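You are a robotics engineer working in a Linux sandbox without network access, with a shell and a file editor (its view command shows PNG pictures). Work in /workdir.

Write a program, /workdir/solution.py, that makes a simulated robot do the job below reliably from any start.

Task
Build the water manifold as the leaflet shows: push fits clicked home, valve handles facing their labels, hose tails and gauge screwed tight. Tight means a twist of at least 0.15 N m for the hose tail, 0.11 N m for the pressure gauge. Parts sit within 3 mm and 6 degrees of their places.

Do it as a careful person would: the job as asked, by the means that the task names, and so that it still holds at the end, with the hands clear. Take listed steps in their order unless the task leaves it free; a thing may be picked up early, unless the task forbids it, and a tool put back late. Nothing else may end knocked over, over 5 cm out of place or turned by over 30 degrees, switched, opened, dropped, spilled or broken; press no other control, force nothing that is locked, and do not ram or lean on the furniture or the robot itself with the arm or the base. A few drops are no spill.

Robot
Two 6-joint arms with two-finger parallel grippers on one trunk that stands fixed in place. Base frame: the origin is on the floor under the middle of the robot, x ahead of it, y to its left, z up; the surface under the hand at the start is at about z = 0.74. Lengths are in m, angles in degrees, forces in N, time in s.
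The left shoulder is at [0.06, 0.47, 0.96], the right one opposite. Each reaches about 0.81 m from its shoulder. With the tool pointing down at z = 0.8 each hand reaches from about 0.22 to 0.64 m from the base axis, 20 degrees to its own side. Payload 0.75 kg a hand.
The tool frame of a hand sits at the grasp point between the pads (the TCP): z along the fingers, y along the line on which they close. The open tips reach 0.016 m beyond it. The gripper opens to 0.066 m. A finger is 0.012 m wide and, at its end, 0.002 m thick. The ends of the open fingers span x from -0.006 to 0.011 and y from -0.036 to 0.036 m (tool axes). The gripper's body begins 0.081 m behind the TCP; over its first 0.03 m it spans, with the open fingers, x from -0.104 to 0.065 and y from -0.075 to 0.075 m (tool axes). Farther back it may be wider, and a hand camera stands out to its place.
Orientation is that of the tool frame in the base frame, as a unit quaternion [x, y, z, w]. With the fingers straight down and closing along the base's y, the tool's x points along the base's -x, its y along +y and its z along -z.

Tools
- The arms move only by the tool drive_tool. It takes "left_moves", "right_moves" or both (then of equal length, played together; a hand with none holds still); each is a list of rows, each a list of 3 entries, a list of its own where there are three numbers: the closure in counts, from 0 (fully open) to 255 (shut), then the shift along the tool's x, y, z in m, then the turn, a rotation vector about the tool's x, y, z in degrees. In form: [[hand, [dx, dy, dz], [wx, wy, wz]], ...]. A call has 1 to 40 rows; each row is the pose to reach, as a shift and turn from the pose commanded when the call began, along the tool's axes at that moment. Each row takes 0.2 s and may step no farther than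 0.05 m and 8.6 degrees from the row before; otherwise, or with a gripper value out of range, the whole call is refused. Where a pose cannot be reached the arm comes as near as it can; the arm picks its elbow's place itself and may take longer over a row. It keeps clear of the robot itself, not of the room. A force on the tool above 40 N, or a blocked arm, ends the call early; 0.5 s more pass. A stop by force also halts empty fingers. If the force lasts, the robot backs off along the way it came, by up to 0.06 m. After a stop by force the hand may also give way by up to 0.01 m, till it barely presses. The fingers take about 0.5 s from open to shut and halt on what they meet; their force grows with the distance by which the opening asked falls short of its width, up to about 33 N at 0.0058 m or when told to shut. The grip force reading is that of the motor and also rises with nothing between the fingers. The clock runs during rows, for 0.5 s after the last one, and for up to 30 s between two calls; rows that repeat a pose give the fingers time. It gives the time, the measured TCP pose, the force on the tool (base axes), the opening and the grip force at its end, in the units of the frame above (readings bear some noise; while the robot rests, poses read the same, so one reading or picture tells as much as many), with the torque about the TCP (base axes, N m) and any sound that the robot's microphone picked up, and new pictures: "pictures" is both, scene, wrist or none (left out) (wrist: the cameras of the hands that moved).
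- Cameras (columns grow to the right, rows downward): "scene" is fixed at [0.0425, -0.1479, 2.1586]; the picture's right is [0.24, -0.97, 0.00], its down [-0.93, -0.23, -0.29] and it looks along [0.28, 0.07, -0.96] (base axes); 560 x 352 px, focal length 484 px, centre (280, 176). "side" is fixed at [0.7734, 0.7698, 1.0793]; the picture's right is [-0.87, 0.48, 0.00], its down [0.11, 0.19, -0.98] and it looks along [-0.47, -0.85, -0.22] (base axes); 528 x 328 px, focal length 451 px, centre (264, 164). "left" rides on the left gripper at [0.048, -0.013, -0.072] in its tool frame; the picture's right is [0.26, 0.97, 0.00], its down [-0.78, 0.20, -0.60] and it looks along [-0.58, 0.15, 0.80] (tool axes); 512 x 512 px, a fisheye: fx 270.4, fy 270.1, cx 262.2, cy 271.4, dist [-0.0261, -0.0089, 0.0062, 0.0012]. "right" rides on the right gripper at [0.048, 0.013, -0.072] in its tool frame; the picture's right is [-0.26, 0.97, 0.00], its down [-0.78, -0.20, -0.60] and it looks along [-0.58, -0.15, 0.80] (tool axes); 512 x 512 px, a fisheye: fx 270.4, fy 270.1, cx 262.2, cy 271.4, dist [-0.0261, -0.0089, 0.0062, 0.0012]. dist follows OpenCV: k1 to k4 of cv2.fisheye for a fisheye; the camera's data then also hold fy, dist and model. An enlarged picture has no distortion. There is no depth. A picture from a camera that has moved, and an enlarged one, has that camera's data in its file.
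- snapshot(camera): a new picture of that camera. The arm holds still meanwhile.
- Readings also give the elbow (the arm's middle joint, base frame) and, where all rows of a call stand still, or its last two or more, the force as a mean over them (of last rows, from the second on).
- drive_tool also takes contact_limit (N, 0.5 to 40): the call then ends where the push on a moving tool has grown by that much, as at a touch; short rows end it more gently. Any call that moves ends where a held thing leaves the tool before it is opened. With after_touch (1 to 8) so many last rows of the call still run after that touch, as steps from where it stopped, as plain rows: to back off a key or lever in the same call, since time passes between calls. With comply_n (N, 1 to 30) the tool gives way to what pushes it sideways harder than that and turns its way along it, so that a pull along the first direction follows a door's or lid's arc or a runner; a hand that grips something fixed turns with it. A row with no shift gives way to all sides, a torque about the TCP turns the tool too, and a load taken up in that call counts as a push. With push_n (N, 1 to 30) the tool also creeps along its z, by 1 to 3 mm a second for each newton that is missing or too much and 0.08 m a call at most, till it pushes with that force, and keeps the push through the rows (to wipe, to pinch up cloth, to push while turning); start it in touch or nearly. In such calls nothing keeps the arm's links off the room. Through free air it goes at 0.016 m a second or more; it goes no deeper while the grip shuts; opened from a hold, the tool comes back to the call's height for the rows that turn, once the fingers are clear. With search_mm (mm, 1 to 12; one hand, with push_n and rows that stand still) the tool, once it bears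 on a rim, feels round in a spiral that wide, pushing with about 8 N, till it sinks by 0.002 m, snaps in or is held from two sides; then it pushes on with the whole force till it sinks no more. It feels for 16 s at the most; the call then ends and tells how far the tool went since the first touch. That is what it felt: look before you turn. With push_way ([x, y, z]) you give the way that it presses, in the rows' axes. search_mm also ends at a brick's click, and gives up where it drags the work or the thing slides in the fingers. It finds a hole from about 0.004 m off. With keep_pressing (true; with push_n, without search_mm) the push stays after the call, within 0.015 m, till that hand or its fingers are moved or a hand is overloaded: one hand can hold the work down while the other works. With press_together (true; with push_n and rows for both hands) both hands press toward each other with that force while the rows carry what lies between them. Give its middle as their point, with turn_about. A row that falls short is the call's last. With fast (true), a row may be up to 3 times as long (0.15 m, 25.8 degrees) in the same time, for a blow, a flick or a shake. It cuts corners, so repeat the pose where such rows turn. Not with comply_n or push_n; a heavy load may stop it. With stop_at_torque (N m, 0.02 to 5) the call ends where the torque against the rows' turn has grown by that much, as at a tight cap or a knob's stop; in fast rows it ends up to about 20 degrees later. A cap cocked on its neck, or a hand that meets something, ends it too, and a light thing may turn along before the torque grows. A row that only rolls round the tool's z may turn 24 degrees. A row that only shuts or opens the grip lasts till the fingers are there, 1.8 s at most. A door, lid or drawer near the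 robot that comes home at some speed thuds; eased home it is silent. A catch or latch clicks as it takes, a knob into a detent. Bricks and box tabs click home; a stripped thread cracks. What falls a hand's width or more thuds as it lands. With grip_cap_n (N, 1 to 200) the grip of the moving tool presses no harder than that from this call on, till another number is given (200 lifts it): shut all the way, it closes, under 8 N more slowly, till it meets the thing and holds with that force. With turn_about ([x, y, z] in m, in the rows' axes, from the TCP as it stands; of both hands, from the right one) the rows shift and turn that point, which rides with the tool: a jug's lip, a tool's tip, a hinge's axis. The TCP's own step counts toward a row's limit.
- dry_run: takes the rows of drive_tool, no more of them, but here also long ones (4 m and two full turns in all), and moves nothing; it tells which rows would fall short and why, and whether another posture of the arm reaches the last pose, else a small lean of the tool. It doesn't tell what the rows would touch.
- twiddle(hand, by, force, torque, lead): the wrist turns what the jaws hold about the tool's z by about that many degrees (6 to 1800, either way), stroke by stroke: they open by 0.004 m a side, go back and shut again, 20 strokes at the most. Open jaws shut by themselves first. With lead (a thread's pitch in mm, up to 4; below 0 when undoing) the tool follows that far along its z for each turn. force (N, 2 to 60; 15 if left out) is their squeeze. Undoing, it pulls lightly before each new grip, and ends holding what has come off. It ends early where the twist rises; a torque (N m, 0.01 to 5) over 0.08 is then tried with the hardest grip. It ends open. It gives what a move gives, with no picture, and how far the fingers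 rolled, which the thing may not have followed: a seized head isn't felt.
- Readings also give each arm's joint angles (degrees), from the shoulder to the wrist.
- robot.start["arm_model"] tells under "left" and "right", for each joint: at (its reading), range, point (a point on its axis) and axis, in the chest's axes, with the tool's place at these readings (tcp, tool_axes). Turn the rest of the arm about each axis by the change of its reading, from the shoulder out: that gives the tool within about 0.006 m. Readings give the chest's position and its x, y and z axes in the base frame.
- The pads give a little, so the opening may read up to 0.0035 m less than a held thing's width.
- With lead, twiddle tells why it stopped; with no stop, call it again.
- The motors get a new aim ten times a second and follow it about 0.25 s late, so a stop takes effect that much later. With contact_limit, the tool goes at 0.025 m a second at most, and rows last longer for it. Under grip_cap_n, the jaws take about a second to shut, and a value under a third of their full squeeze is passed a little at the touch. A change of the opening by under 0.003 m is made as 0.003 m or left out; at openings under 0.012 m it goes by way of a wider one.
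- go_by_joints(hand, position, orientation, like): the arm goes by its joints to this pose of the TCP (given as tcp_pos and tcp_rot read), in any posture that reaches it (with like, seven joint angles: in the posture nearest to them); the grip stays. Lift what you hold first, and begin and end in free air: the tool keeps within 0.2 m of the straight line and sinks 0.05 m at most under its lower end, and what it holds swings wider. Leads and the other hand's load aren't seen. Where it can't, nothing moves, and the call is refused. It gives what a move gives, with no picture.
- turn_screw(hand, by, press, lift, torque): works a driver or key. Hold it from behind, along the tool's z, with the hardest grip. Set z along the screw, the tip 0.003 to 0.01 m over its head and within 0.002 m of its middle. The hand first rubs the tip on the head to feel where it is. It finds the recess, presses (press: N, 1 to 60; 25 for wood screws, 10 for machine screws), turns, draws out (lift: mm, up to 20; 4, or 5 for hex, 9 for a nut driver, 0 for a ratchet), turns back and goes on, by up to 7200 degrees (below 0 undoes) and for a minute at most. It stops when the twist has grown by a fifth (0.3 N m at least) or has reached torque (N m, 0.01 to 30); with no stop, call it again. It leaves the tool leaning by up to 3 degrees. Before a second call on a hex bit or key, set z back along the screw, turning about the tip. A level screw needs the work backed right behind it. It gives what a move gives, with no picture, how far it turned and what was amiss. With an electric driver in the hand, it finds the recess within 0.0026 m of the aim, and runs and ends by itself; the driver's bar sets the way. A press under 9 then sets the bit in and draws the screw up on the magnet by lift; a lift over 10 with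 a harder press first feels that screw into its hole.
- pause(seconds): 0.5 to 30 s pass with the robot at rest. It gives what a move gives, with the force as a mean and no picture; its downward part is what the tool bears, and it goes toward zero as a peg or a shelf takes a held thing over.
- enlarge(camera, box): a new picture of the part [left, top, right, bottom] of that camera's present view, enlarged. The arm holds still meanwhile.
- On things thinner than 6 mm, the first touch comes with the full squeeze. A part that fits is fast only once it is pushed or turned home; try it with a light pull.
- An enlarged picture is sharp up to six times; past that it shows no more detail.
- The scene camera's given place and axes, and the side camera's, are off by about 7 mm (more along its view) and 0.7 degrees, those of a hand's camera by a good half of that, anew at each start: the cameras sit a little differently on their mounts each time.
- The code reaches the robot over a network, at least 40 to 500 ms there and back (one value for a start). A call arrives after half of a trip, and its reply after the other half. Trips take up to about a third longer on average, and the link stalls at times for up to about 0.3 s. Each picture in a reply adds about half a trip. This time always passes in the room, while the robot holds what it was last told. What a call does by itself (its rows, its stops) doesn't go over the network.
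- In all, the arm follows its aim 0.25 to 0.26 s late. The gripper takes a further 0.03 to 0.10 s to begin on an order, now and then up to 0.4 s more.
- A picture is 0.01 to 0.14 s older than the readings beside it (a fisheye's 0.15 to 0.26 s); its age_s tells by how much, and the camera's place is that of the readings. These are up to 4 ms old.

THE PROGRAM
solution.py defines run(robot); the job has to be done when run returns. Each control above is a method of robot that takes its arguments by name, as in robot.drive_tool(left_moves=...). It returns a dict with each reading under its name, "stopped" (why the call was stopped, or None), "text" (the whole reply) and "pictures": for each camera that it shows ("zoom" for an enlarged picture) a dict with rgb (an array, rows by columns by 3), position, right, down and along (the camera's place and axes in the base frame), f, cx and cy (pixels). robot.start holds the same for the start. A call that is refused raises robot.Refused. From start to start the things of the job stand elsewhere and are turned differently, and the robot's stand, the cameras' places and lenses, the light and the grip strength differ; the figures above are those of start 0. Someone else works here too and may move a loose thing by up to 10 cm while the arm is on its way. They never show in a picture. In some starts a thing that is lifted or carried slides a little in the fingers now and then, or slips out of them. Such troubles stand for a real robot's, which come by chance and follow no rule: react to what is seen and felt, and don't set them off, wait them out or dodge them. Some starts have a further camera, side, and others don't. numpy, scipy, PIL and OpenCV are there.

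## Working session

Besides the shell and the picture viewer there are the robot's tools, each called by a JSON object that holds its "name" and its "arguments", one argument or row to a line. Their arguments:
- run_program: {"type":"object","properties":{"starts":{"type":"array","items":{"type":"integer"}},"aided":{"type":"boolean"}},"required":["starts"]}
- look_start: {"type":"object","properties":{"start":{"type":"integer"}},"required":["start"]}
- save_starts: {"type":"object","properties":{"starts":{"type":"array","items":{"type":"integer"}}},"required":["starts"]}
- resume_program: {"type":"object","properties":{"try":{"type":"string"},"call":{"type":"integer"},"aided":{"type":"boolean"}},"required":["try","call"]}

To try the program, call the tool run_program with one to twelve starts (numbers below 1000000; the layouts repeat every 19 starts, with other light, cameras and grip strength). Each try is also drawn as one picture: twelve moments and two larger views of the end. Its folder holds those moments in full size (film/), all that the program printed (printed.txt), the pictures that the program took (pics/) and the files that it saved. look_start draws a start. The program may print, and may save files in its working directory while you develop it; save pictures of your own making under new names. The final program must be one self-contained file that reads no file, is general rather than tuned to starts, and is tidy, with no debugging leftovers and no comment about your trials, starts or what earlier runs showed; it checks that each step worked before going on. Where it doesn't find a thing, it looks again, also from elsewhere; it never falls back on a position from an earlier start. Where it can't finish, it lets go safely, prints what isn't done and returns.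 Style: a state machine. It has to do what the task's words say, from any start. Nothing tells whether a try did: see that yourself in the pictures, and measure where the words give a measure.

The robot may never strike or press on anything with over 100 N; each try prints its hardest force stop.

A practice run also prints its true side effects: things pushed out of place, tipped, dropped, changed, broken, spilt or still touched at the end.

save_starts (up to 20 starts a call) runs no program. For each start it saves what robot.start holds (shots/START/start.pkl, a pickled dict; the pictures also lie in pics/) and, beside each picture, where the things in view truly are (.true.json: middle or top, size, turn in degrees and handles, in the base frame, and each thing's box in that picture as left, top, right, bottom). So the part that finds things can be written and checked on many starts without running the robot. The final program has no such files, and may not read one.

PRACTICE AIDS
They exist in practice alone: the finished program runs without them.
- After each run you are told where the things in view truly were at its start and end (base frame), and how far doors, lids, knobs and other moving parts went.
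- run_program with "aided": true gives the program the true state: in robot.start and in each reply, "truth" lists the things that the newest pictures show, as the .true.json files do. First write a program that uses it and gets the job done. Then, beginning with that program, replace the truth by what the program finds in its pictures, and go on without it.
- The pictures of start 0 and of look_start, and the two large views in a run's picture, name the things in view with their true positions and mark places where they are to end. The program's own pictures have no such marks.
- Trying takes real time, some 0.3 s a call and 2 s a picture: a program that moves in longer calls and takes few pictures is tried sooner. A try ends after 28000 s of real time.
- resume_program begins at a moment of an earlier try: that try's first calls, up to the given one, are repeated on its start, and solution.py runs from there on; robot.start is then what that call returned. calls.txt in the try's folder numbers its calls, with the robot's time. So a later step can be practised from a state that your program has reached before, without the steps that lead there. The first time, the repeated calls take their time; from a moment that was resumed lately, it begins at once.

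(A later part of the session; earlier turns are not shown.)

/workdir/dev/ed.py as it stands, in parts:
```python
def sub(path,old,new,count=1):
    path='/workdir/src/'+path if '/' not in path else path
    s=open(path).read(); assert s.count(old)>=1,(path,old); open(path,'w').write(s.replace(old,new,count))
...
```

```bash
cd /workdir; cat src/60_survey.py; cat dev/log.py; cat build.py; cat dev/ed.py; cat dev/lg.sh
```

```text
# ------------------------------------------------------------------- the view from overhead
TABLE_HEIGHT = 0.74
WORK_AREA = (-0.24, 0.26), (-0.52, 0.52)
DETAIL = 0.8 * MM       # the size of a pixel on the table, in the stitched picture


def find_board(view):
    """The board's pose in the frame of a fixed camera, or None."""
    fits = []
    for y, x in itertools.product((0, 0.06, -0.06, 0.12, -0.12, 0.18, -0.18), (0.49, 0.43, 0.55)):
        guess = inv(view.stated) @ shift(x, y, TABLE_HEIGHT)
        doubt = spread([25, 25, 6], [0.7, 0.7, 6])
        fits.append(align([view], BOARD, guess, doubt, [(TABLE, guess)]))
        if fits[-1].share > 0.75:
            break
    best = max(fits, key=lambda fit: fit.share)
    return best.T if best.share > 0.5 else None


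def level_board(view, seen):
    """The board's pose in the base frame, from its pose in a fixed camera's frame."""
    T = view.stated @ seen
    return shift(T[0, 3], T[1, 3], TABLE_HEIGHT) @ rz(heading(T[:3, 0]))


def stitched_view(robot, camera, view, seen, area=WORK_AREA):
    """A sharp view of an area of the board, put together from enlarged pictures."""
    scale = np.clip(norm(seen[:3, 3]) / view.f / DETAIL, 1.5, 5)
    grid = np.array(list(itertools.product(*(np.linspace(*r, 30) for r in area), (0.02,))))
    uv = view.project(apply(seen, grid))
    uv = uv[view.shows(uv, 0)]
    if not len(uv):
        return None
    low, high = np.maximum(uv.min(0) - 4, 0).astype(int), np.minimum(uv.max(0) + 5, view.size).astype(int)
    size = tuple(((high - low) * scale).astype(int))
    focal, centre = view.focal * scale, (view.centre - low) * scale
    canvas = np.zeros(size[::-1] + (3,), np.uint8)

    def paste(tile, border):
        k = focal / tile.focal
        move = np.c_[np.diag(k), centre - 0.5 - (tile.centre - 0.5) * k]
        cv2.warpAffine(tile.rgb, move, size, canvas, cv2.INTER_LINEAR, border)

    paste(view, cv2.BORDER_REPLICATE)
    counts = np.ceil((high - low) * scale / view.size - 0.15).clip(1).astype(int)
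    step = (high - low) / counts
    for cell in itertools.product(*map(range, counts)):
        middle = low + step * (np.array(cell) + 0.5)
        if (np.abs(uv - middle) < step / 2).all(1).sum() > 2:
            half = view.size * ((step + 4) / view.size).max() / 2
            corner = np.clip(middle - half, 0, view.size - 2 * half)
            reply = robot.enlarge(camera=camera, box=np.r_[corner, corner + 2 * half].round().astype(int).tolist())
            paste(View(reply['pictures']['zoom']), cv2.BORDER_TRANSPARENT)
    right, down, along, position = view.stated[:3].T
    return View(dict(rgb=canvas, f=focal[0], fy=focal[1], cx=centre[0], cy=centre[1],
                     right=right, down=down, along=along, position=position))


# ------------------------------------------------------------------------- finding loose parts
DRAB = [MAT[m] for m in ('table', 'board', 'wood', 'white', 'grey', 'shade', 'black', 'steel', 'paper', 'mesh')]
MARGINS = (-1.5 * MM, 2 * MM, -4.5 * MM)      # a part close to a step may rest beside it or on its edge


def distinct(kind, poses):
    """Those of the poses that differ from the ones before them."""
    kept = []
    for T in poses:
        if all(norm(apply(T, kind.corners) - apply(other, kind.corners), axis=1).max() > 3 * MM for other in kept):
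            kept.append(T)
    return kept


def rest_doubt(kind, T, mm):
    """How a resting part may differ from its pose: mostly by a shift and a turn on the ground."""
    doubt = spread([mm, mm, 1], [3, 3, 8], inv(T) @ shift(*apply(T, kind.middle)))
    return doubt + spread(0, [0, 0, 6 * (not kind.is_round)])


def likelihood(looks, material):
    """The logarithm of how likely pixels are to show a material: lit, in shadow or in glare."""
    *rgb, hue, brightness = list(COLOURS.values())[material]
    best, seldom = np.float32(1), 1.7 if material in (MAT['table'], MAT['board']) else 1
    for light, glare, rarity in ((1, 0, 0), (0.7, 0, 0.7), (0.45, 0, 1.4), (0.28, 0, 2), (1, 50, 1.4), (1, 100, 2)):
        widths = np.array([hue / (1 + glare / 70) + 0.05 * (1 - light)] * 2 + [brightness], np.float32)
        d = (looks - features(np.minimum(np.multiply(rgb, light) + glare, 255))) / widths
        cost = 0.5 * np.einsum('...k,...k', d, d) + np.float32(np.log(widths.prod()) + rarity * seldom)
        best = np.maximum(best, -cost)
    return best


class Evidence:
    """For each cell of a view and each material: does it show that rather than the known bodies (-1 to 1)?

    The camera's tint is taken from the board; where little of that shows, an earlier one is used."""

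    def __init__(self, view, seen, bodies, tint=None):
        self.view, self.seen, self.bodies = view, seen, bodies
        self.step = max(1, int(2.2 * MM * view.f / abs(inv(seen)[2, 3])))
        rows, columns = np.mgrid[:view.size[1]:self.step, :view.size[0]:self.step]
        uv = np.stack([columns, rows], -1) + 0.5
        self.rays = view.rays(uv)
        depth, behind, _ = cast(bodies, self.rays.reshape(-1, 3))
        behind = behind.reshape(rows.shape)
        looks = view.smooth(0.8)[1][rows, columns]
        self.open = view.shows(uv, 2 * self.step) & (behind != MAT['finger'])
        mapped, plain = self.open & (behind != MAT['unknown']), self.open & (behind == MAT['board'])
        ample = plain.sum() > 0.15 * mapped.sum()
        self.tint = np.median((looks - LOOKS[behind])[plain if ample else mapped], 0) if ample or tint is None else tint
        looks = looks - self.tint
        self.points = apply(inv(seen), self.rays * np.minimum(depth, 9).reshape(rows.shape + (1,)))
        likely = np.array([likelihood(looks, material) for material in MAT.values()])
        known = np.where(behind == MAT['unknown'], likely[DRAB].max(0), 1)
        for material in np.unique(behind):
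            near = cv2.dilate((behind == material).astype(np.uint8), np.ones((3, 3), np.uint8))
            known = np.maximum(known, near * likely[material])
        bright = view.smooth(0.8)[1][..., 2]
        rough = cv2.GaussianBlur(np.hypot(*np.gradient(bright)), (0, 0), self.step)[rows, columns]
        even = cv2.erode((behind == MAT['table']).astype(np.uint8), np.ones((5, 5), np.uint8))
        known += even * np.clip(2 - rough * self.step / 0.011, -4, 2)
        rival = np.maximum(likely.max(0) - likely - 1, 0)
        gain = np.minimum(np.tanh((likely - known) / 2), 1 - np.tanh(rival / 5))
        self.gain = np.where(self.open, gain - 0.15, -0.15).astype(np.float32)

    def cells(self, points, materials):
        """Where the evidence for these materials at these points of the board lies in the flat table."""
        _, height, width = self.gain.shape
        column, row = np.moveaxis(self.view.project(apply(self.seen, points)) / self.step + 0.25, -1, 0).astype(int)
        return (materials * height + row.clip(0, height - 1)) * width + column.clip(0, width - 1)

    def explain(self, solids, T):
        """Takes what a body hides out of the evidence."""
        hidden = np.isfinite(cast([(solids, self.seen @ T)], self.rays.reshape(-1, 3))[0]).reshape(self.open.shape)
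        self.gain[:, hidden] = np.minimum(self.gain[:, hidden], -0.15)
        self.open = self.open & ~hidden
        self.bodies = self.bodies + [(solids, self.seen @ T)]

    def leaflet(self):
        """The leaflet's pose, from where paper gives way to table."""
        (_, side), across = np.array(LEAFLET[1]) * MM, np.linspace(-1, 1, 30)
        face = [(0, y * side, z) for y in 0.97 * across for z in (0.004, 0.01)]
        face += [(0, s * (side - d), z) for s in (-1, 1) for d in (0.005, 0.015) for z in np.linspace(0.01, 0.1, 8)]
        around = [(0, y * side, z) for y in 0.97 * across for z in (-0.006, -0.012)]
        around += [(0, s * (side + d), z) for s in (-1, 1) for d in (0.005, 0.015) for z in np.linspace(0.01, 0.1, 8)]
        signs = np.repeat([1, -1], len(face))
        best = np.array([0.2, 0, 0])
        for reach, n in (((0.08, 0.24, 18), 21), ((0.012, 0.03, 3), 9)):
            trials = best + np.array(list(itertools.product(*(np.linspace(-r, r, n) for r in reach))))
            poses = shift(trials[:, 0], trials[:, 1]) @ rz(trials[:, 2]) @ ry(LEAFLET_LEAN)
            points = np.einsum('nij,kj->nki', poses[:, :3, :3], face + around) + poses[:, None, :3, 3]
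            score = self.gain.flat[self.cells(points, MAT['paper'])] @ signs
            best, T = trials[score.argmax()], poses[score.argmax()]
        return T

    def seeds(self, kind):
        """Points around which the materials of a kind show."""
        pixels = kind.size * self.view.f / abs(inv(self.seen)[2, 3]) / self.step
        blobs, presence = {}, 0
        for rest in kind.rests:
            _, materials, weights = kind.template(self.seen @ rest)
            shares, product = np.bincount(materials, weights) / weights.sum(), 1
            for material in np.flatnonzero(shares > 0.05):
                if material not in blobs:
                    near, around = (cv2.GaussianBlur(self.gain[material].clip(0) ** 2, (0, 0), k * pixels)
                                    for k in (0.4, 1.2))
                    blobs[material] = (near - around).clip(0) + 0.003
                product = product * blobs[material] ** shares[material]
            presence = np.maximum(presence, product * (1 - 5 * kind.rarity(rest)))
        for (low, high), values in zip(WORK_AREA, np.moveaxis(self.points, -1, 0)):
            presence *= (values > low - 0.05) & (values < high + 0.05)
        seeds = []
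        while len(seeds) < 8 + 2 * kind.count and presence.max() > 0.01:
            row, column = np.unravel_index(presence.argmax(), presence.shape)
            seeds.append(self.points[row, column])
            cv2.circle(presence, (int(column), int(row)), int(pixels), 0, -1)
        return seeds

    def level(self, point, height):
        """The point at that height on the line of sight through a point."""
        eye = inv(self.seen)[:3, 3]
        return eye + (point - eye) * (height - eye[2]) / (point[2] - eye[2])

    def score(self, kind, T):
        points, materials, weights = kind.template(self.seen @ T)
        return self.gain.flat[self.cells(apply(T, points), materials)] @ weights

    def cover(self, kind, T):
        return self.score(kind, T) / kind.template(self.seen @ T)[2].sum()

    def handle(self, kind, T):
        """How well a valve's handle shows at that pose (-1 to 1); one behind the body counts neither way."""
        points, materials, weights = kind.template(self.seen @ T)
        i = materials == kind.solids[1].mat[0]
        return self.gain.flat[self.cells(apply(T, points[i]), materials[i])] @ weights[i] / 900

    def hides(self, kind, T):
        """The share of a part that lies behind the known bodies or outside the picture."""
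        points = apply(self.seen @ T, kind.template(self.seen @ T)[0])
        behind = cast(self.bodies, unit(points))[0] < norm(points, axis=1) - 4 * MM
        return np.mean(behind | ~self.view.shows(self.view.project(points)))

    def scan(self, kind, seed):
        """For each way to rest, the best pose of a part near a seed, by falling score."""
        grid = np.mgrid[-6:7, -6:7].reshape(2, -1).T * max(kind.size / 12, 2 * MM)
        offsets, options = np.c_[grid, 0 * grid[:, 0]], []
        for rest in kind.rests:
            middle = self.level(seed, seed[2].clip(0, PLATE_TOP * MM) + apply(rest, kind.middle)[2])
            moves = self.cells(middle + offsets, 0) - self.cells(middle, 0)
            scores = []
            for yaw in AZIMUTHS[:1 if kind.is_round and abs(rest[2, 2]) > 0.99 else None]:
                T = shift(*middle) @ rz(yaw) @ pose(rest[:3, :3], (0, 0, 0)) @ shift(*-kind.middle)
                points, materials, weights = kind.template(self.seen @ T)
                found = self.gain.take(self.cells(apply(T, points), materials) + moves[:, None], mode='clip') @ weights
                scores.append((found.max(), shift(*offsets[found.argmax()]) @ T))
            options += sorted(scores, key=lambda option: -option[0])[:1]
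        return sorted(options, key=lambda option: -option[0])

    def lay(self, kind, T, margin):
        """The pose at rest that looks like T from this camera."""
        middle = apply(T, kind.middle)
        for _ in range(3):
            rest = at_rest(kind, T, margin)
            T = shift(*self.level(middle, apply(rest, kind.middle)[2]) - apply(T, kind.middle)) @ T
        return at_rest(kind, T, margin)

    def judge(self, kind, guesses, mm):
        """Fits guesses, each a list of variants, to the edges; gives the likely poses and the best share of edges."""
        fits = []
        for variants in guesses:
            for k, T in enumerate(distinct(kind, variants)):
                fit = align([self.view], kind.solids, self.seen @ T, rest_doubt(kind, T, mm), self.bodies)
                T = tidy(kind, inv(self.seen) @ fit.T)
                fits.append((fit.share + self.cover(kind, T) - 0.02 * k - kind.rarity(T), T, fit.share))
        fits.sort(key=lambda fit: -fit[0])
        self.table = [(round(w, 2), round(s, 2)) for w, _, s in fits]  #dev
        return distinct(kind, [T for worth, T, _ in fits if worth > fits[0][0] - 0.25])[:5], fits[0][2]

    def measure(self, kind, options):
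        """Judges the best poses of a scan."""
        guesses = [T for score, T in options if score >= options[0][0] - 0.3 * abs(options[0][0])][:3]
        guesses += [kind.reversed(T) for T in guesses if kind.family == 'riser']
        return self.judge(kind, [[self.lay(kind, T, margin) for margin in MARGINS] for T in guesses], 2)

    def parts(self, wanted, mirages=()):
        """Finds loose parts of the wanted kinds (one entry for each part), the most evident first.

        Mirages are parts that a close look has not borne out; what was one twice is passed over."""
        wanted, found = list(wanted), []
        queue = [(np.inf, kind, seed, None) for kind in dict.fromkeys(wanted) for seed in self.seeds(kind)]
        while queue:
            queue.sort(key=lambda entry: entry[0])
            _, kind, seed, measured = queue.pop()
            if kind not in wanted:
                continue
            if measured is None:
                options = self.scan(kind, seed)
                worth, T = options[0]
                if self.cover(kind, T) < 0.12:
                    continue
                if not queue or worth >= queue[-1][0]:
                    measured = self.measure(kind, options)
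            if measured is not None:
                (T, *_), share = measured
                worth, cover = self.score(kind, T) * share ** 2, self.cover(kind, T)
                middle = apply(T, kind.middle)
                refuted = sum(part.kind is kind and norm(part.middle - middle) < 0.015 for part in mirages)
                if cover < 0.12 or share < 0.5 or refuted > 1 or middle[0] < TABLE_EDGE * MM:
                    continue
                if not queue or worth >= queue[-1][0]:
                    log('  found', kind.name, round(worth), round(share, 2), round(cover, 2), (apply(T, kind.middle) * 1000).round())  #dev
                    wanted.remove(kind)
                    found.append(Part(kind, *measured[0]))
                    self.explain(kind.solids, T)
                    continue
            queue.append((worth, kind, seed, measured))
        return found
import sys,pickle,time,traceback
sys.path.insert(0,'/workdir/dev')
LOG=open('log.txt','w'); CLOCK=[0.0]; CALLS=[]; DEV={}
def log(*a): print(f'{CLOCK[0]:6.1f}',*a,file=LOG,flush=True)
def show(T):
    d=untwist(T); return f'{(d[:3]*1000).round(1)} {deg(d[3:]).round(1)}'
np.set_printoptions(suppress=True,linewidth=200,precision=3,legacy="1.25")
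_take=Arm.take
def take(arm,reply):
    r=_take(arm,reply); CLOCK[0]=reply.get('t',CLOCK[0])
    if reply.get('stopped') and 'torque grew' not in reply['stopped']: log('STOP',reply['stopped'])
    for line in reply.get('text','').splitlines():
        if line.startswith('heard') or not line.startswith(('t:','left_','right_','chest','truth','stopped')) and line.strip() and 'joints allow' not in line: log('  TEXT',line[:200])
    CALLS.append((CLOCK[0],arm.side,getattr(arm,'command',None),arm.q,arm.force,arm.torque,arm.opening))
    return r
Arm.take=take
def state(arm,H,goal,t):
    T=arm.tool()@H.in_hand; log('   ',t,show(inv(shift(*goal[:3,3]))@T@inv(goal)@shift(*goal[:3,3])),'F',arm.force.round(1),'T',arm.torque.round(2))
def tell(arm,part,what=''):
    tr=arm.reply.get('truth') or []
    for x in tr:
        if x['name']=='manifold pipe': DEV['B']=shift(x['centre'][0],x['centre'][1],0.74)@rz(wrap(2*(x['yaw']+90))/2)
    if not tr or 'B' not in DEV: return
    for x in tr:
        c=apply(inv(DEV['B']),x['centre'])
        if 'manifold' not in x['name'] and norm((c-part.middle)*[1,1,0.3])<0.02: what+=f" | {x['name'].split()[-1]} {(c*1000).round()} y{x['yaw']+90:.0f} t{x.get('tilt')}"
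    log('  truth',what,'mine',(part.middle*1000).round())
FITS=[]
def note_fit(H,arm,view,part,T,T2,share):
    if share<0.55 and len(FITS)<24:
        import truth
        seen=inv(arm.camera()); o=H.around(arm,part)+[(H.fixed(part),seen)]
        FITS.append(truth.label(truth.draw(view,[(part.solids,seen@T,(255,0,0)),(part.solids,seen@T2,(0,255,0))],o,gamma=0.6),f'{CLOCK[0]:.0f} {part.kind.name} {share:.2f}'))
def dump_world(plan,name,**more):
    pickle.dump(dict(parts=[(p.kind.name,p.T,p.state) for p in plan.parts],leaflet=[(b.frame,b.half) for b in plan.leaflet],arms=[(a.side,a.q,a.board,a.offsets,a.opening,a.mount) for a in plan.arms],**more),open(f'{name}{CLOCK[0]:.0f}.pkl','wb'))
_path=Planner.path
def path_(plan,arm,goal,load=()):
    t=time.process_time()
    try: r=_path(plan,arm,goal,load)
    except Trouble: dump_world(plan,'path',side=arm.side,goal=goal,load=load); raise
    if load or len(r)>2: log('    path',len(r),'top',arm.tool(r)[:,2,3].max().round(2),round(time.process_time()-t,1))
    return r
Planner.path=path_
_recover=Builder.recover
def recover(b): dump_world(b.plan,'trouble',in_hand=b.hands.in_hand); return _recover(b)
Builder.recover=recover
class Counted:
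    """counts the calls, so that a checkpoint knows where to resume"""
    def __init__(self,robot): self._r=robot; self.start=robot.start; self.Refused=robot.Refused; self.n=0
    def __getattr__(self,name):
        f=getattr(self._r,name)
        def g(**k): r=f(**k); self.n+=1; return r
        return g
_choose=Builder.choose
def choose(b):
    done=sum(s.done for s in b.slots)
    if done!=DEV.get('done') and all(a.mount is not None for a in b.arms):
        DEV['done']=done; P=b.plan.parts
        st=dict(parts=[(p.kind.name,p.T,p.state,p.others) for p in P],slots=[(P.index(s.part) if s.part else None,s.done,s.turned) for s in b.slots],
            arms=[{k:v for k,v in vars(a).items() if k not in('robot','reply')} for a in b.arms],leaflet=[(x.frame,x.half) for x in b.plan.leaflet],sightings=b.sightings,
            start={k:v for k,v in b.robot.start.items()},B=DEV.get('B'),n=b.robot.n)
        st['start']['pictures']={k:{} for k in st['start']['pictures']}
        pickle.dump(st,open(f'ck{done}.pkl','wb')); log('CHECKPOINT',done,'call',b.robot.n)
    return _choose(b)
Builder.choose=choose
def resumed(robot,path):
    st=pickle.load(open(path,'rb')); now=robot.pause(seconds=0.5); robot.start=dict(st['start']); robot.n+=st['n']; b=Builder(robot); own={k.name:k for k in KINDS}
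    for n,T,state,others in st['parts']: p=Part(own[n],T,*others); p.state=state; b.plan.parts.append(p)
    for s,(i,done,turned) in zip(b.slots,st['slots']): s.part,s.done,s.turned=None if i is None else b.plan.parts[i],done,turned
    for a,v in zip(b.arms,st['arms']): vars(a).update(v); a.take(now)
    b.plan.leaflet=[Block(f,h) for f,h in st['leaflet']]; b.sightings=st['sightings']; b.start=b.choose; b.vetted=set(b.loose())
    if st['B'] is not None: DEV['B']=st['B']
    return b
def run(robot):
    import truth,os
    t0=time.process_time(); w0=time.time(); robot=Counted(robot)
    for x in robot.start.get('truth') or []:
        if x['name']=='manifold pipe': DEV['B']=shift(x['centre'][0],x['centre'][1],0.74)
    try: (resumed(robot,open('/workdir/dev/RESUME').read().strip()) if robot.start.get('t',1)>1 else Builder(robot)).run()
    except Exception: log(traceback.format_exc()); print(traceback.format_exc()[-600:])
    log('cpu',round(time.process_time()-t0),'wall',round(time.time()-w0))
    pickle.dump(CALLS,open('calls.pkl','wb'))
    if FITS: truth.sheet(FITS,4,'fits.png',0.6)
"""build.py [extra.py ...]: joins src/*.py into dev/sol.py; with extras (or 'final') also into solution.py. 'final' drops the lines marked #dev"""
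import glob,sys
s='\n\n\n'.join(open(f).read().strip('\n') for f in sorted(glob.glob('/workdir/src/[0-9]*.py')))+'\n'
open('/workdir/dev/sol.py','w').write(s+'\ndef log(*a): pass\n')
if sys.argv[1:]==['final']:
    open('/workdir/solution.py','w').write(''.join(l for l in s.splitlines(True) if not l.rstrip().endswith('#dev')))
elif sys.argv[1:]:
    open('/workdir/solution.py','w').write(s+''.join('\n\n'+open(f).read() for f in sys.argv[1:]))
def sub(path,old,new,count=1):
    path='/workdir/src/'+path if '/' not in path else path
    s=open(path).read(); assert s.count(old)>=1,(path,old); open(path,'w').write(s.replace(old,new,count))
def between(path,a,b,new):
    path='/workdir/src/'+path if '/' not in path else path
    s=open(path).read(); i=s.index(a); j=s.index(b,i) if b else len(s); open(path,'w').write(s[:i]+new+s[j:])
G,SH,F,M,A,P,S,H,B='00_geometry.py 10_shapes.py 20_fitting.py 30_models.py 40_arm.py 50_planning.py 60_survey.py 70_hands.py 80_builder.py'.split()
#!/bin/bash
# lg.sh run from to [pattern]: a run's log between two times
awk -v a=$2 -v b=$3 '$1>=a && $1<=b' /workdir/runs/$1/log.txt | grep -v "joints allow" | grep -E "${4:-.}" | sed -E 's/np.float64\(([^)]*)\)/\1/g; s/\| pipe \[[^]]*46.\] y-90.0 t0//; s/ +/ /g; s/\[ /[/g; s/\. / /g; s/\.\]/]/g' | cut -c1-${5:-170}
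```

```bash
cd /workdir; PYTHONPATH=dev python - <<'E'
from ed import *
sub(S,"kind.solids[1].mat[0]","kind.solids[1].mat")
E
python build.py; cat dev/t43.py; cd dev; OMP_NUM_THREADS=1 timeout 500 python t43.py valve 024_start0 024_start2 2>&1 | tail -60
```

```text
from cases import *
import sys
sol.note_fit=sol.tell=lambda *a:None; sol.show=lambda T:''
for run in sys.argv[2:]:
  for c in cases(run):
    if sys.argv[1] not in c['kind']: continue
    try: H,arm,part,slot=rebuilt(c)
    except StopIteration: continue
    y=re.search(slot.kind.name.split()[-1]+r' \[[^\]]*\] y(-?\d+) t(\d+)',c['truth'])
    if not y: continue
    out=[]
    for off in ((3,-40,150) if 'valve' in c['kind'] else (0,)):
        part.T=slot.goal@rz(float(y[1])+off)
        try: T,sure=H.see_standing(arm,part,slot.goal)
        except Trouble as e: out.append('trouble'); continue
        out.append('None' if T is None else f"{wrap(heading(T[:3,0])-float(y[1])):.1f}{'!' if sure else '?'}" if 'valve' in c['kind'] else f"tilt {angle_between(T[:3,2],[0,0,1]):.0f} dz {(apply(T,slot.kind.middle)-apply(slot.goal,slot.kind.middle))[2]*1000:.1f} {sure}")
    print(run[4:],c['t'],c['kind'],'true',wrap(int(y[1])),'t',y[2],'|',*out,flush=True)
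start0 233.0 red valve true 103 t 1 | -0.6! -0.7! -0.7!
start0 252.2 red valve true 5 t 1 | -0.1! 0.1! 0.2!
start0 267.6 red valve true 2 t 1 | 0.3! 0.5! 0.4!
start0 315.8 blue valve true -118 t 0 | -20.4? -40.5? -68.8?
start0 337.0 blue valve true -20 t 0 | 0.1! 0.1! 0.1!
start0 354.9 blue valve true 1 t 0 | -0.3! -0.3! 165.6?
start0 395.7 yellow valve true 3 t 0 | -1.0? -0.8! -1.1?
start0 681.9 yellow valve true -5 t 0 | -1.0! -1.0! 162.1?
start0 696.4 yellow valve true 1 t 1 | -1.6? 0.6? 156.0?
start0 1002.6 blue valve true 173 t 1 | 5.0? -0.1? 31.8?
start0 1017.8 blue valve true -157 t 1 | -3.9? -35.1? 12.0?
start0 1031.9 blue valve true -143 t 1 | -3.4? -39.9? 148.7?
start0 1051.3 blue valve true -61 t 3 | 0.0! -0.0! -0.0!
start0 1067.6 blue valve true -1 t 2 | 0.7! -0.3! 0.6!
start2 239.0 red valve true 107 t 0 | 0.1? -36.6? 0.2?
start2 263.2 red valve true 3 t 0 | -0.0! -0.0! -0.1!
start2 308.9 blue valve true -118 t 0 | -20.2? -38.0? -63.8?
start2 332.6 blue valve true -10 t 0 | 0.4! 0.4! 0.4!
start2 349.4 blue valve true 2 t 1 | -1.1! -1.1! 161.3?
start2 392.5 yellow valve true 3 t 1 | -0.8! -0.7! -0.7!
start2 416.2 yellow valve true -5 t 3 | None -27.7? -17.1?
start2 431.7 yellow valve true 3 t 1 | -30.1? -31.6? -167.7?
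start2 847.8 yellow valve true -166 t 1 | -3.1? -33.4? 172.1?
start2 866.1 yellow valve true 150 t 0 | 1.4? -8.7? 13.3?
start2 887.2 yellow valve true 68 t 3 | -0.3! -0.3! -0.3!
start2 903.6 yellow valve true 1 t 3 | -2.4! -1.3! -1.3!
start2 1478.6 red valve true -7 t 0 | -1.1! -1.1! -1.1!
start2 1493.6 red valve true 1 t 0 | 1.6! -0.9! 158.0?
```

```bash
cd /workdir; cat dev/cases.py dev/world.py
```

```text
"""the close-ups of standing parts in runs, rebuilt offline"""
from world import *
import re,os
from PIL import Image
def picture(f):
    d=json.load(open(f[:-4]+'.json')); d['rgb']=np.array(Image.open(f).convert('RGB')); return d
class Fake:
    def __init__(s,zoom): s.zoom=zoom
    def enlarge(s,**k): return dict(pictures=dict(zoom=s.zoom))
def cases(run,pattern=r'standing (\D+) '):
    d=f'/workdir/runs/{run}/'; L=open(d+'log.txt').read().splitlines(); calls=pickle.load(open(d+'calls.pkl','rb'))
    en=[float(l.split()[1]) for l in open(d+'calls.txt') if 'enlarge' in l]
    pics=sorted(glob.glob(d+'pics/*.png'),key=lambda f:int(os.path.basename(f).split('_')[0])); zooms=[i for i,f in enumerate(pics) if 'zoom' in f]
    ck=None; slot=None
    for n,l in enumerate(L):
        if 'CHECKPOINT' in l: ck=l.split()[2]
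        if '##' in l: slot=l.split(None,3)[3].strip()
        m=re.search(pattern,l)
        if not m: continue
        t=float(l.split()[0]); k=next(i for i,x in enumerate(en) if x>=t); z=zooms[k]; w=next(f for f in pics[z::-1] if 'zoom' not in f)
        side='left' if 'left' in os.path.basename(w) else 'right'
        c=[c for c in calls if c[1]==side and c[0]<=t+0.06][-1]
        yield dict(run=run,t=t,kind=m[1].strip(),slot=slot,wide=w,zoom=pics[z],side=side,q=c[3],opening=c[6],ck=d+f'ck{ck}.pkl',line=l,truth=L[n+1])
def rebuilt(c):
    st=pickle.load(open(c['ck'],'rb')); arms,plan=world(0)
    for a,v in zip(arms,st['arms']): vars(a).update(v)
    plan.parts=[]
    for n,T,state,_ in st['parts']: p=Part(OWN[n],T); p.state=state; plan.parts.append(p)
    arm=arms[c['side']=='right']; arm.q,arm.opening=c['q'],c['opening']; arm.reply=dict(pictures={arm.side:picture(c['wide'])})
    arm.cov=arm.cov*2
    H=Hands(Fake(picture(c['zoom'])),plan); slot=next(s for s in SLOTS if s.name==c['slot'])
    if slot.kind.name!=c['kind']: slot=slot.valve
    here=[p for p in plan.parts if p.kind is slot.kind and p.state!='loose' and norm(p.T[:2,3]-slot.goal[:2,3])<0.01]
    part=here[0] if here else next(p for p in plan.parts if p.kind is slot.kind and p.state=='loose')
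    if not here: part.T,part.state=slot.goal,'laid'
    if slot.kind in VALVES and 'tail' in c['slot']:
        s=next(s for s in SLOTS if s.name==c['slot']); p=next(p for p in plan.parts if p.kind is TAIL and p.state=='loose'); p.T,p.state=s.goal,'fast'
    return H,arm,part,slot
from truth import *
import t18,sol
sol.log=lambda *a:None
WORLDS=pickle.load(open('/workdir/dev/worlds.pkl','rb')); OWN={k.name:k for k in KINDS}
def leaflet_blocks(L): return [box((0,30),(-215,215),(-10,305)).moved(L)]
PL={}
def world(s):
    w=WORLDS[s]; arms=[Arm(t18.fake(s),side,w['B']) for side in('left','right')]
    plan=PL.setdefault(0,None) or Planner(arms); PL[0]=plan; plan.arms=arms; plan.leaflet=leaflet_blocks(w['L']); plan.parts=[Part(OWN[n],T) for n,T in w['parts']]
    for a in arms: a.q=PARKED.copy()
    return arms,plan
def dumped(path):
    d=pickle.load(open(path if path.startswith('/') else '/workdir/runs/'+path,'rb')); arms,plan=world(0)
    for a,(side,q,board,offsets,opening,mount) in zip(arms,d['arms']): a.q,a.board,a.offsets,a.opening,a.mount=q,board,offsets,opening,mount
    plan.leaflet=[Block(f,h) for f,h in d['leaflet']]; plan.parts=[]
    for n,T,st in d['parts']: p=Part(OWN[n],T); p.state=st; plan.parts.append(p)
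    return arms,plan,d
SLOTS=[x for st in leaflet_steps() for x in st]
```

```bash
cd /workdir/dev; OMP_NUM_THREADS=1 timeout 500 python t43.py washer 024_start0 024_start2 024_start4 024_start5 024_start6 024_start8 2>&1 | tail -60
```

```text
start0 421.4 strainer washer true -148 t 0 | tilt 1 dz 1.3 True
start0 450.2 strainer washer true -178 t 0 | tilt 0 dz 1.3 True
start0 478.4 strainer washer true 160 t 0 | tilt 0 dz 0.7 True
start2 467.8 strainer washer true 145 t 0 | tilt 1 dz 0.9 True
start2 495.6 strainer washer true -159 t 1 | tilt 1 dz 0.5 True
start2 527.0 strainer washer true 161 t 1 | tilt 1 dz 1.2 True
start5 540.7 strainer washer true 33 t 0 | tilt 1 dz 1.5 True
start5 576.8 strainer washer true -28 t 0 | tilt 1 dz 1.2 True
start5 617.7 strainer washer true 32 t 27 | tilt 27 dz 5.7 True
start5 625.5 strainer washer true 32 t 27 | tilt 28 dz 5.6 True
start6 545.9 strainer washer true -157 t 1 | tilt 1 dz 0.7 True
start6 577.4 strainer washer true 83 t 0 | tilt 1 dz 1.0 True
start6 638.8 strainer washer true 66 t 36 | tilt 36 dz 7.4 True
start8 534.1 strainer washer true -128 t 1 | tilt 1 dz 1.6 True
start8 564.3 strainer washer true -31 t 0 | tilt 0 dz 1.9 True
start8 596.5 strainer washer true 132 t 0 | tilt 0 dz 1.5 True
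```

```bash
cd /workdir/dev; cat t32.py | head -40; cat t40.py; (OMP_NUM_THREADS=1 timeout 550 python t32.py 0 2>&1 | tail -30)
```

```text
"""the detector on all views against the truth lists"""
from data import *
import sol,sys,time
said=[]; sol.log=lambda *a:said.append(a)
for n in names()[int(sys.argv[1])::2]:
    t0=time.process_time(); said.clear()
    big,small,seen,tr=load(n); B=true_board(tr); seen=refine([big],BOARD,seen,spread(2,0.2),[(TABLE,seen)],pitch=6).T
    ev=Evidence(big,seen,[(BOARD+TRIM,seen),(TABLE,seen)]); L=ev.leaflet(); ev.explain([cuboid(*LEAFLET,'paper')],L)
    ps=ev.parts([k for k in KINDS for _ in range(k.count)]); out=[k.name+' MISSING' for k in KINDS if sum(p.kind is k for p in ps)<k.count]
    for p in ps:
        c=[(norm(apply(inv(B),x['centre'])-apply(p.T,true_mid(p.kind))),x['tilt']) for x in tr if x['name'] in NAMES and NAMES[x['name']].name==p.kind.name]
        d,t=min(c) if c else (9,0); a=angle_between(p.T[:3,2],[0,0,1])
        if d>0.005 or abs(a-t)>12: out.append(f'{p.kind.name} {d*1000:.0f}mm {a:.0f}/{t:.0f} alt{len(p.others)}')
    print(n,f'{time.process_time()-t0:.0f}s',(L[:2,3]*1000).round(),min(a[3] for a in said),min(a[4] for a in said),out,flush=True)
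from world import *
import sys
for s in range(int(sys.argv[1]),19,2):
    arms,plan=world(s); out=[]
    for p in plan.parts:
        slot=[x for x in SLOTS if x.kind is p.kind][-1]; i=SLOTS.index(slot)
        later=[b.moved(x.goal) for x in SLOTS[:i] for b in x.kind.blocks]
        gone=[o for o in plan.parts if SLOTS.index([x for x in SLOTS if x.kind is o.kind][-1])<i]
        now=plan.least_pick_cost(p,plan.obstacles(p)); then=plan.least_pick_cost(p,plan.obstacles(p,*gone)+later)
        if max(now,then)>3.5: out.append(f"{p.kind.name.replace('strainer ','').replace('pressure ','').replace('hose ','')} {(p.middle[:2]*1000).round().astype(int).tolist()} {now:.1f}>{then:.1f}")
    print(s,'; '.join(out),flush=True)
1 11s [213.   0.] 0.51 0.35 []
3 15s [192. -48.] 0.56 0.45 ['yellow riser MISSING', 'blue valve MISSING']
5 12s [213. -31.] 0.68 0.52 ['pressure gauge 4mm 2/15 alt0']
8 8s [200.  72.] 0.76 0.67 []
21 8s [181.  96.] 0.72 0.38 []
1007 10s [197.  89.] 0.8 0.6 []
1010 12s [195. -55.] 0.63 0.34 ['hose tail 6mm 98/86 alt1']
1012 12s [216. -40.] 0.64 0.62 ['pressure gauge 4mm 1/15 alt0']
1016 8s [208.  17.] 0.8 0.61 []
1023 16s [189. -48.] 0.69 0.54 ['pressure gauge 5mm 1/18 alt2']
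1026 12s [197.  89.] 0.8 0.6 []
2005 13s [227. -16.] 0.7 0.16 []
2007 9s [208. -79.] 0.55 0.52 []
2010 9s [216.  56.] 0.74 0.41 ['strainer washer 14mm 4/8 alt2']
```

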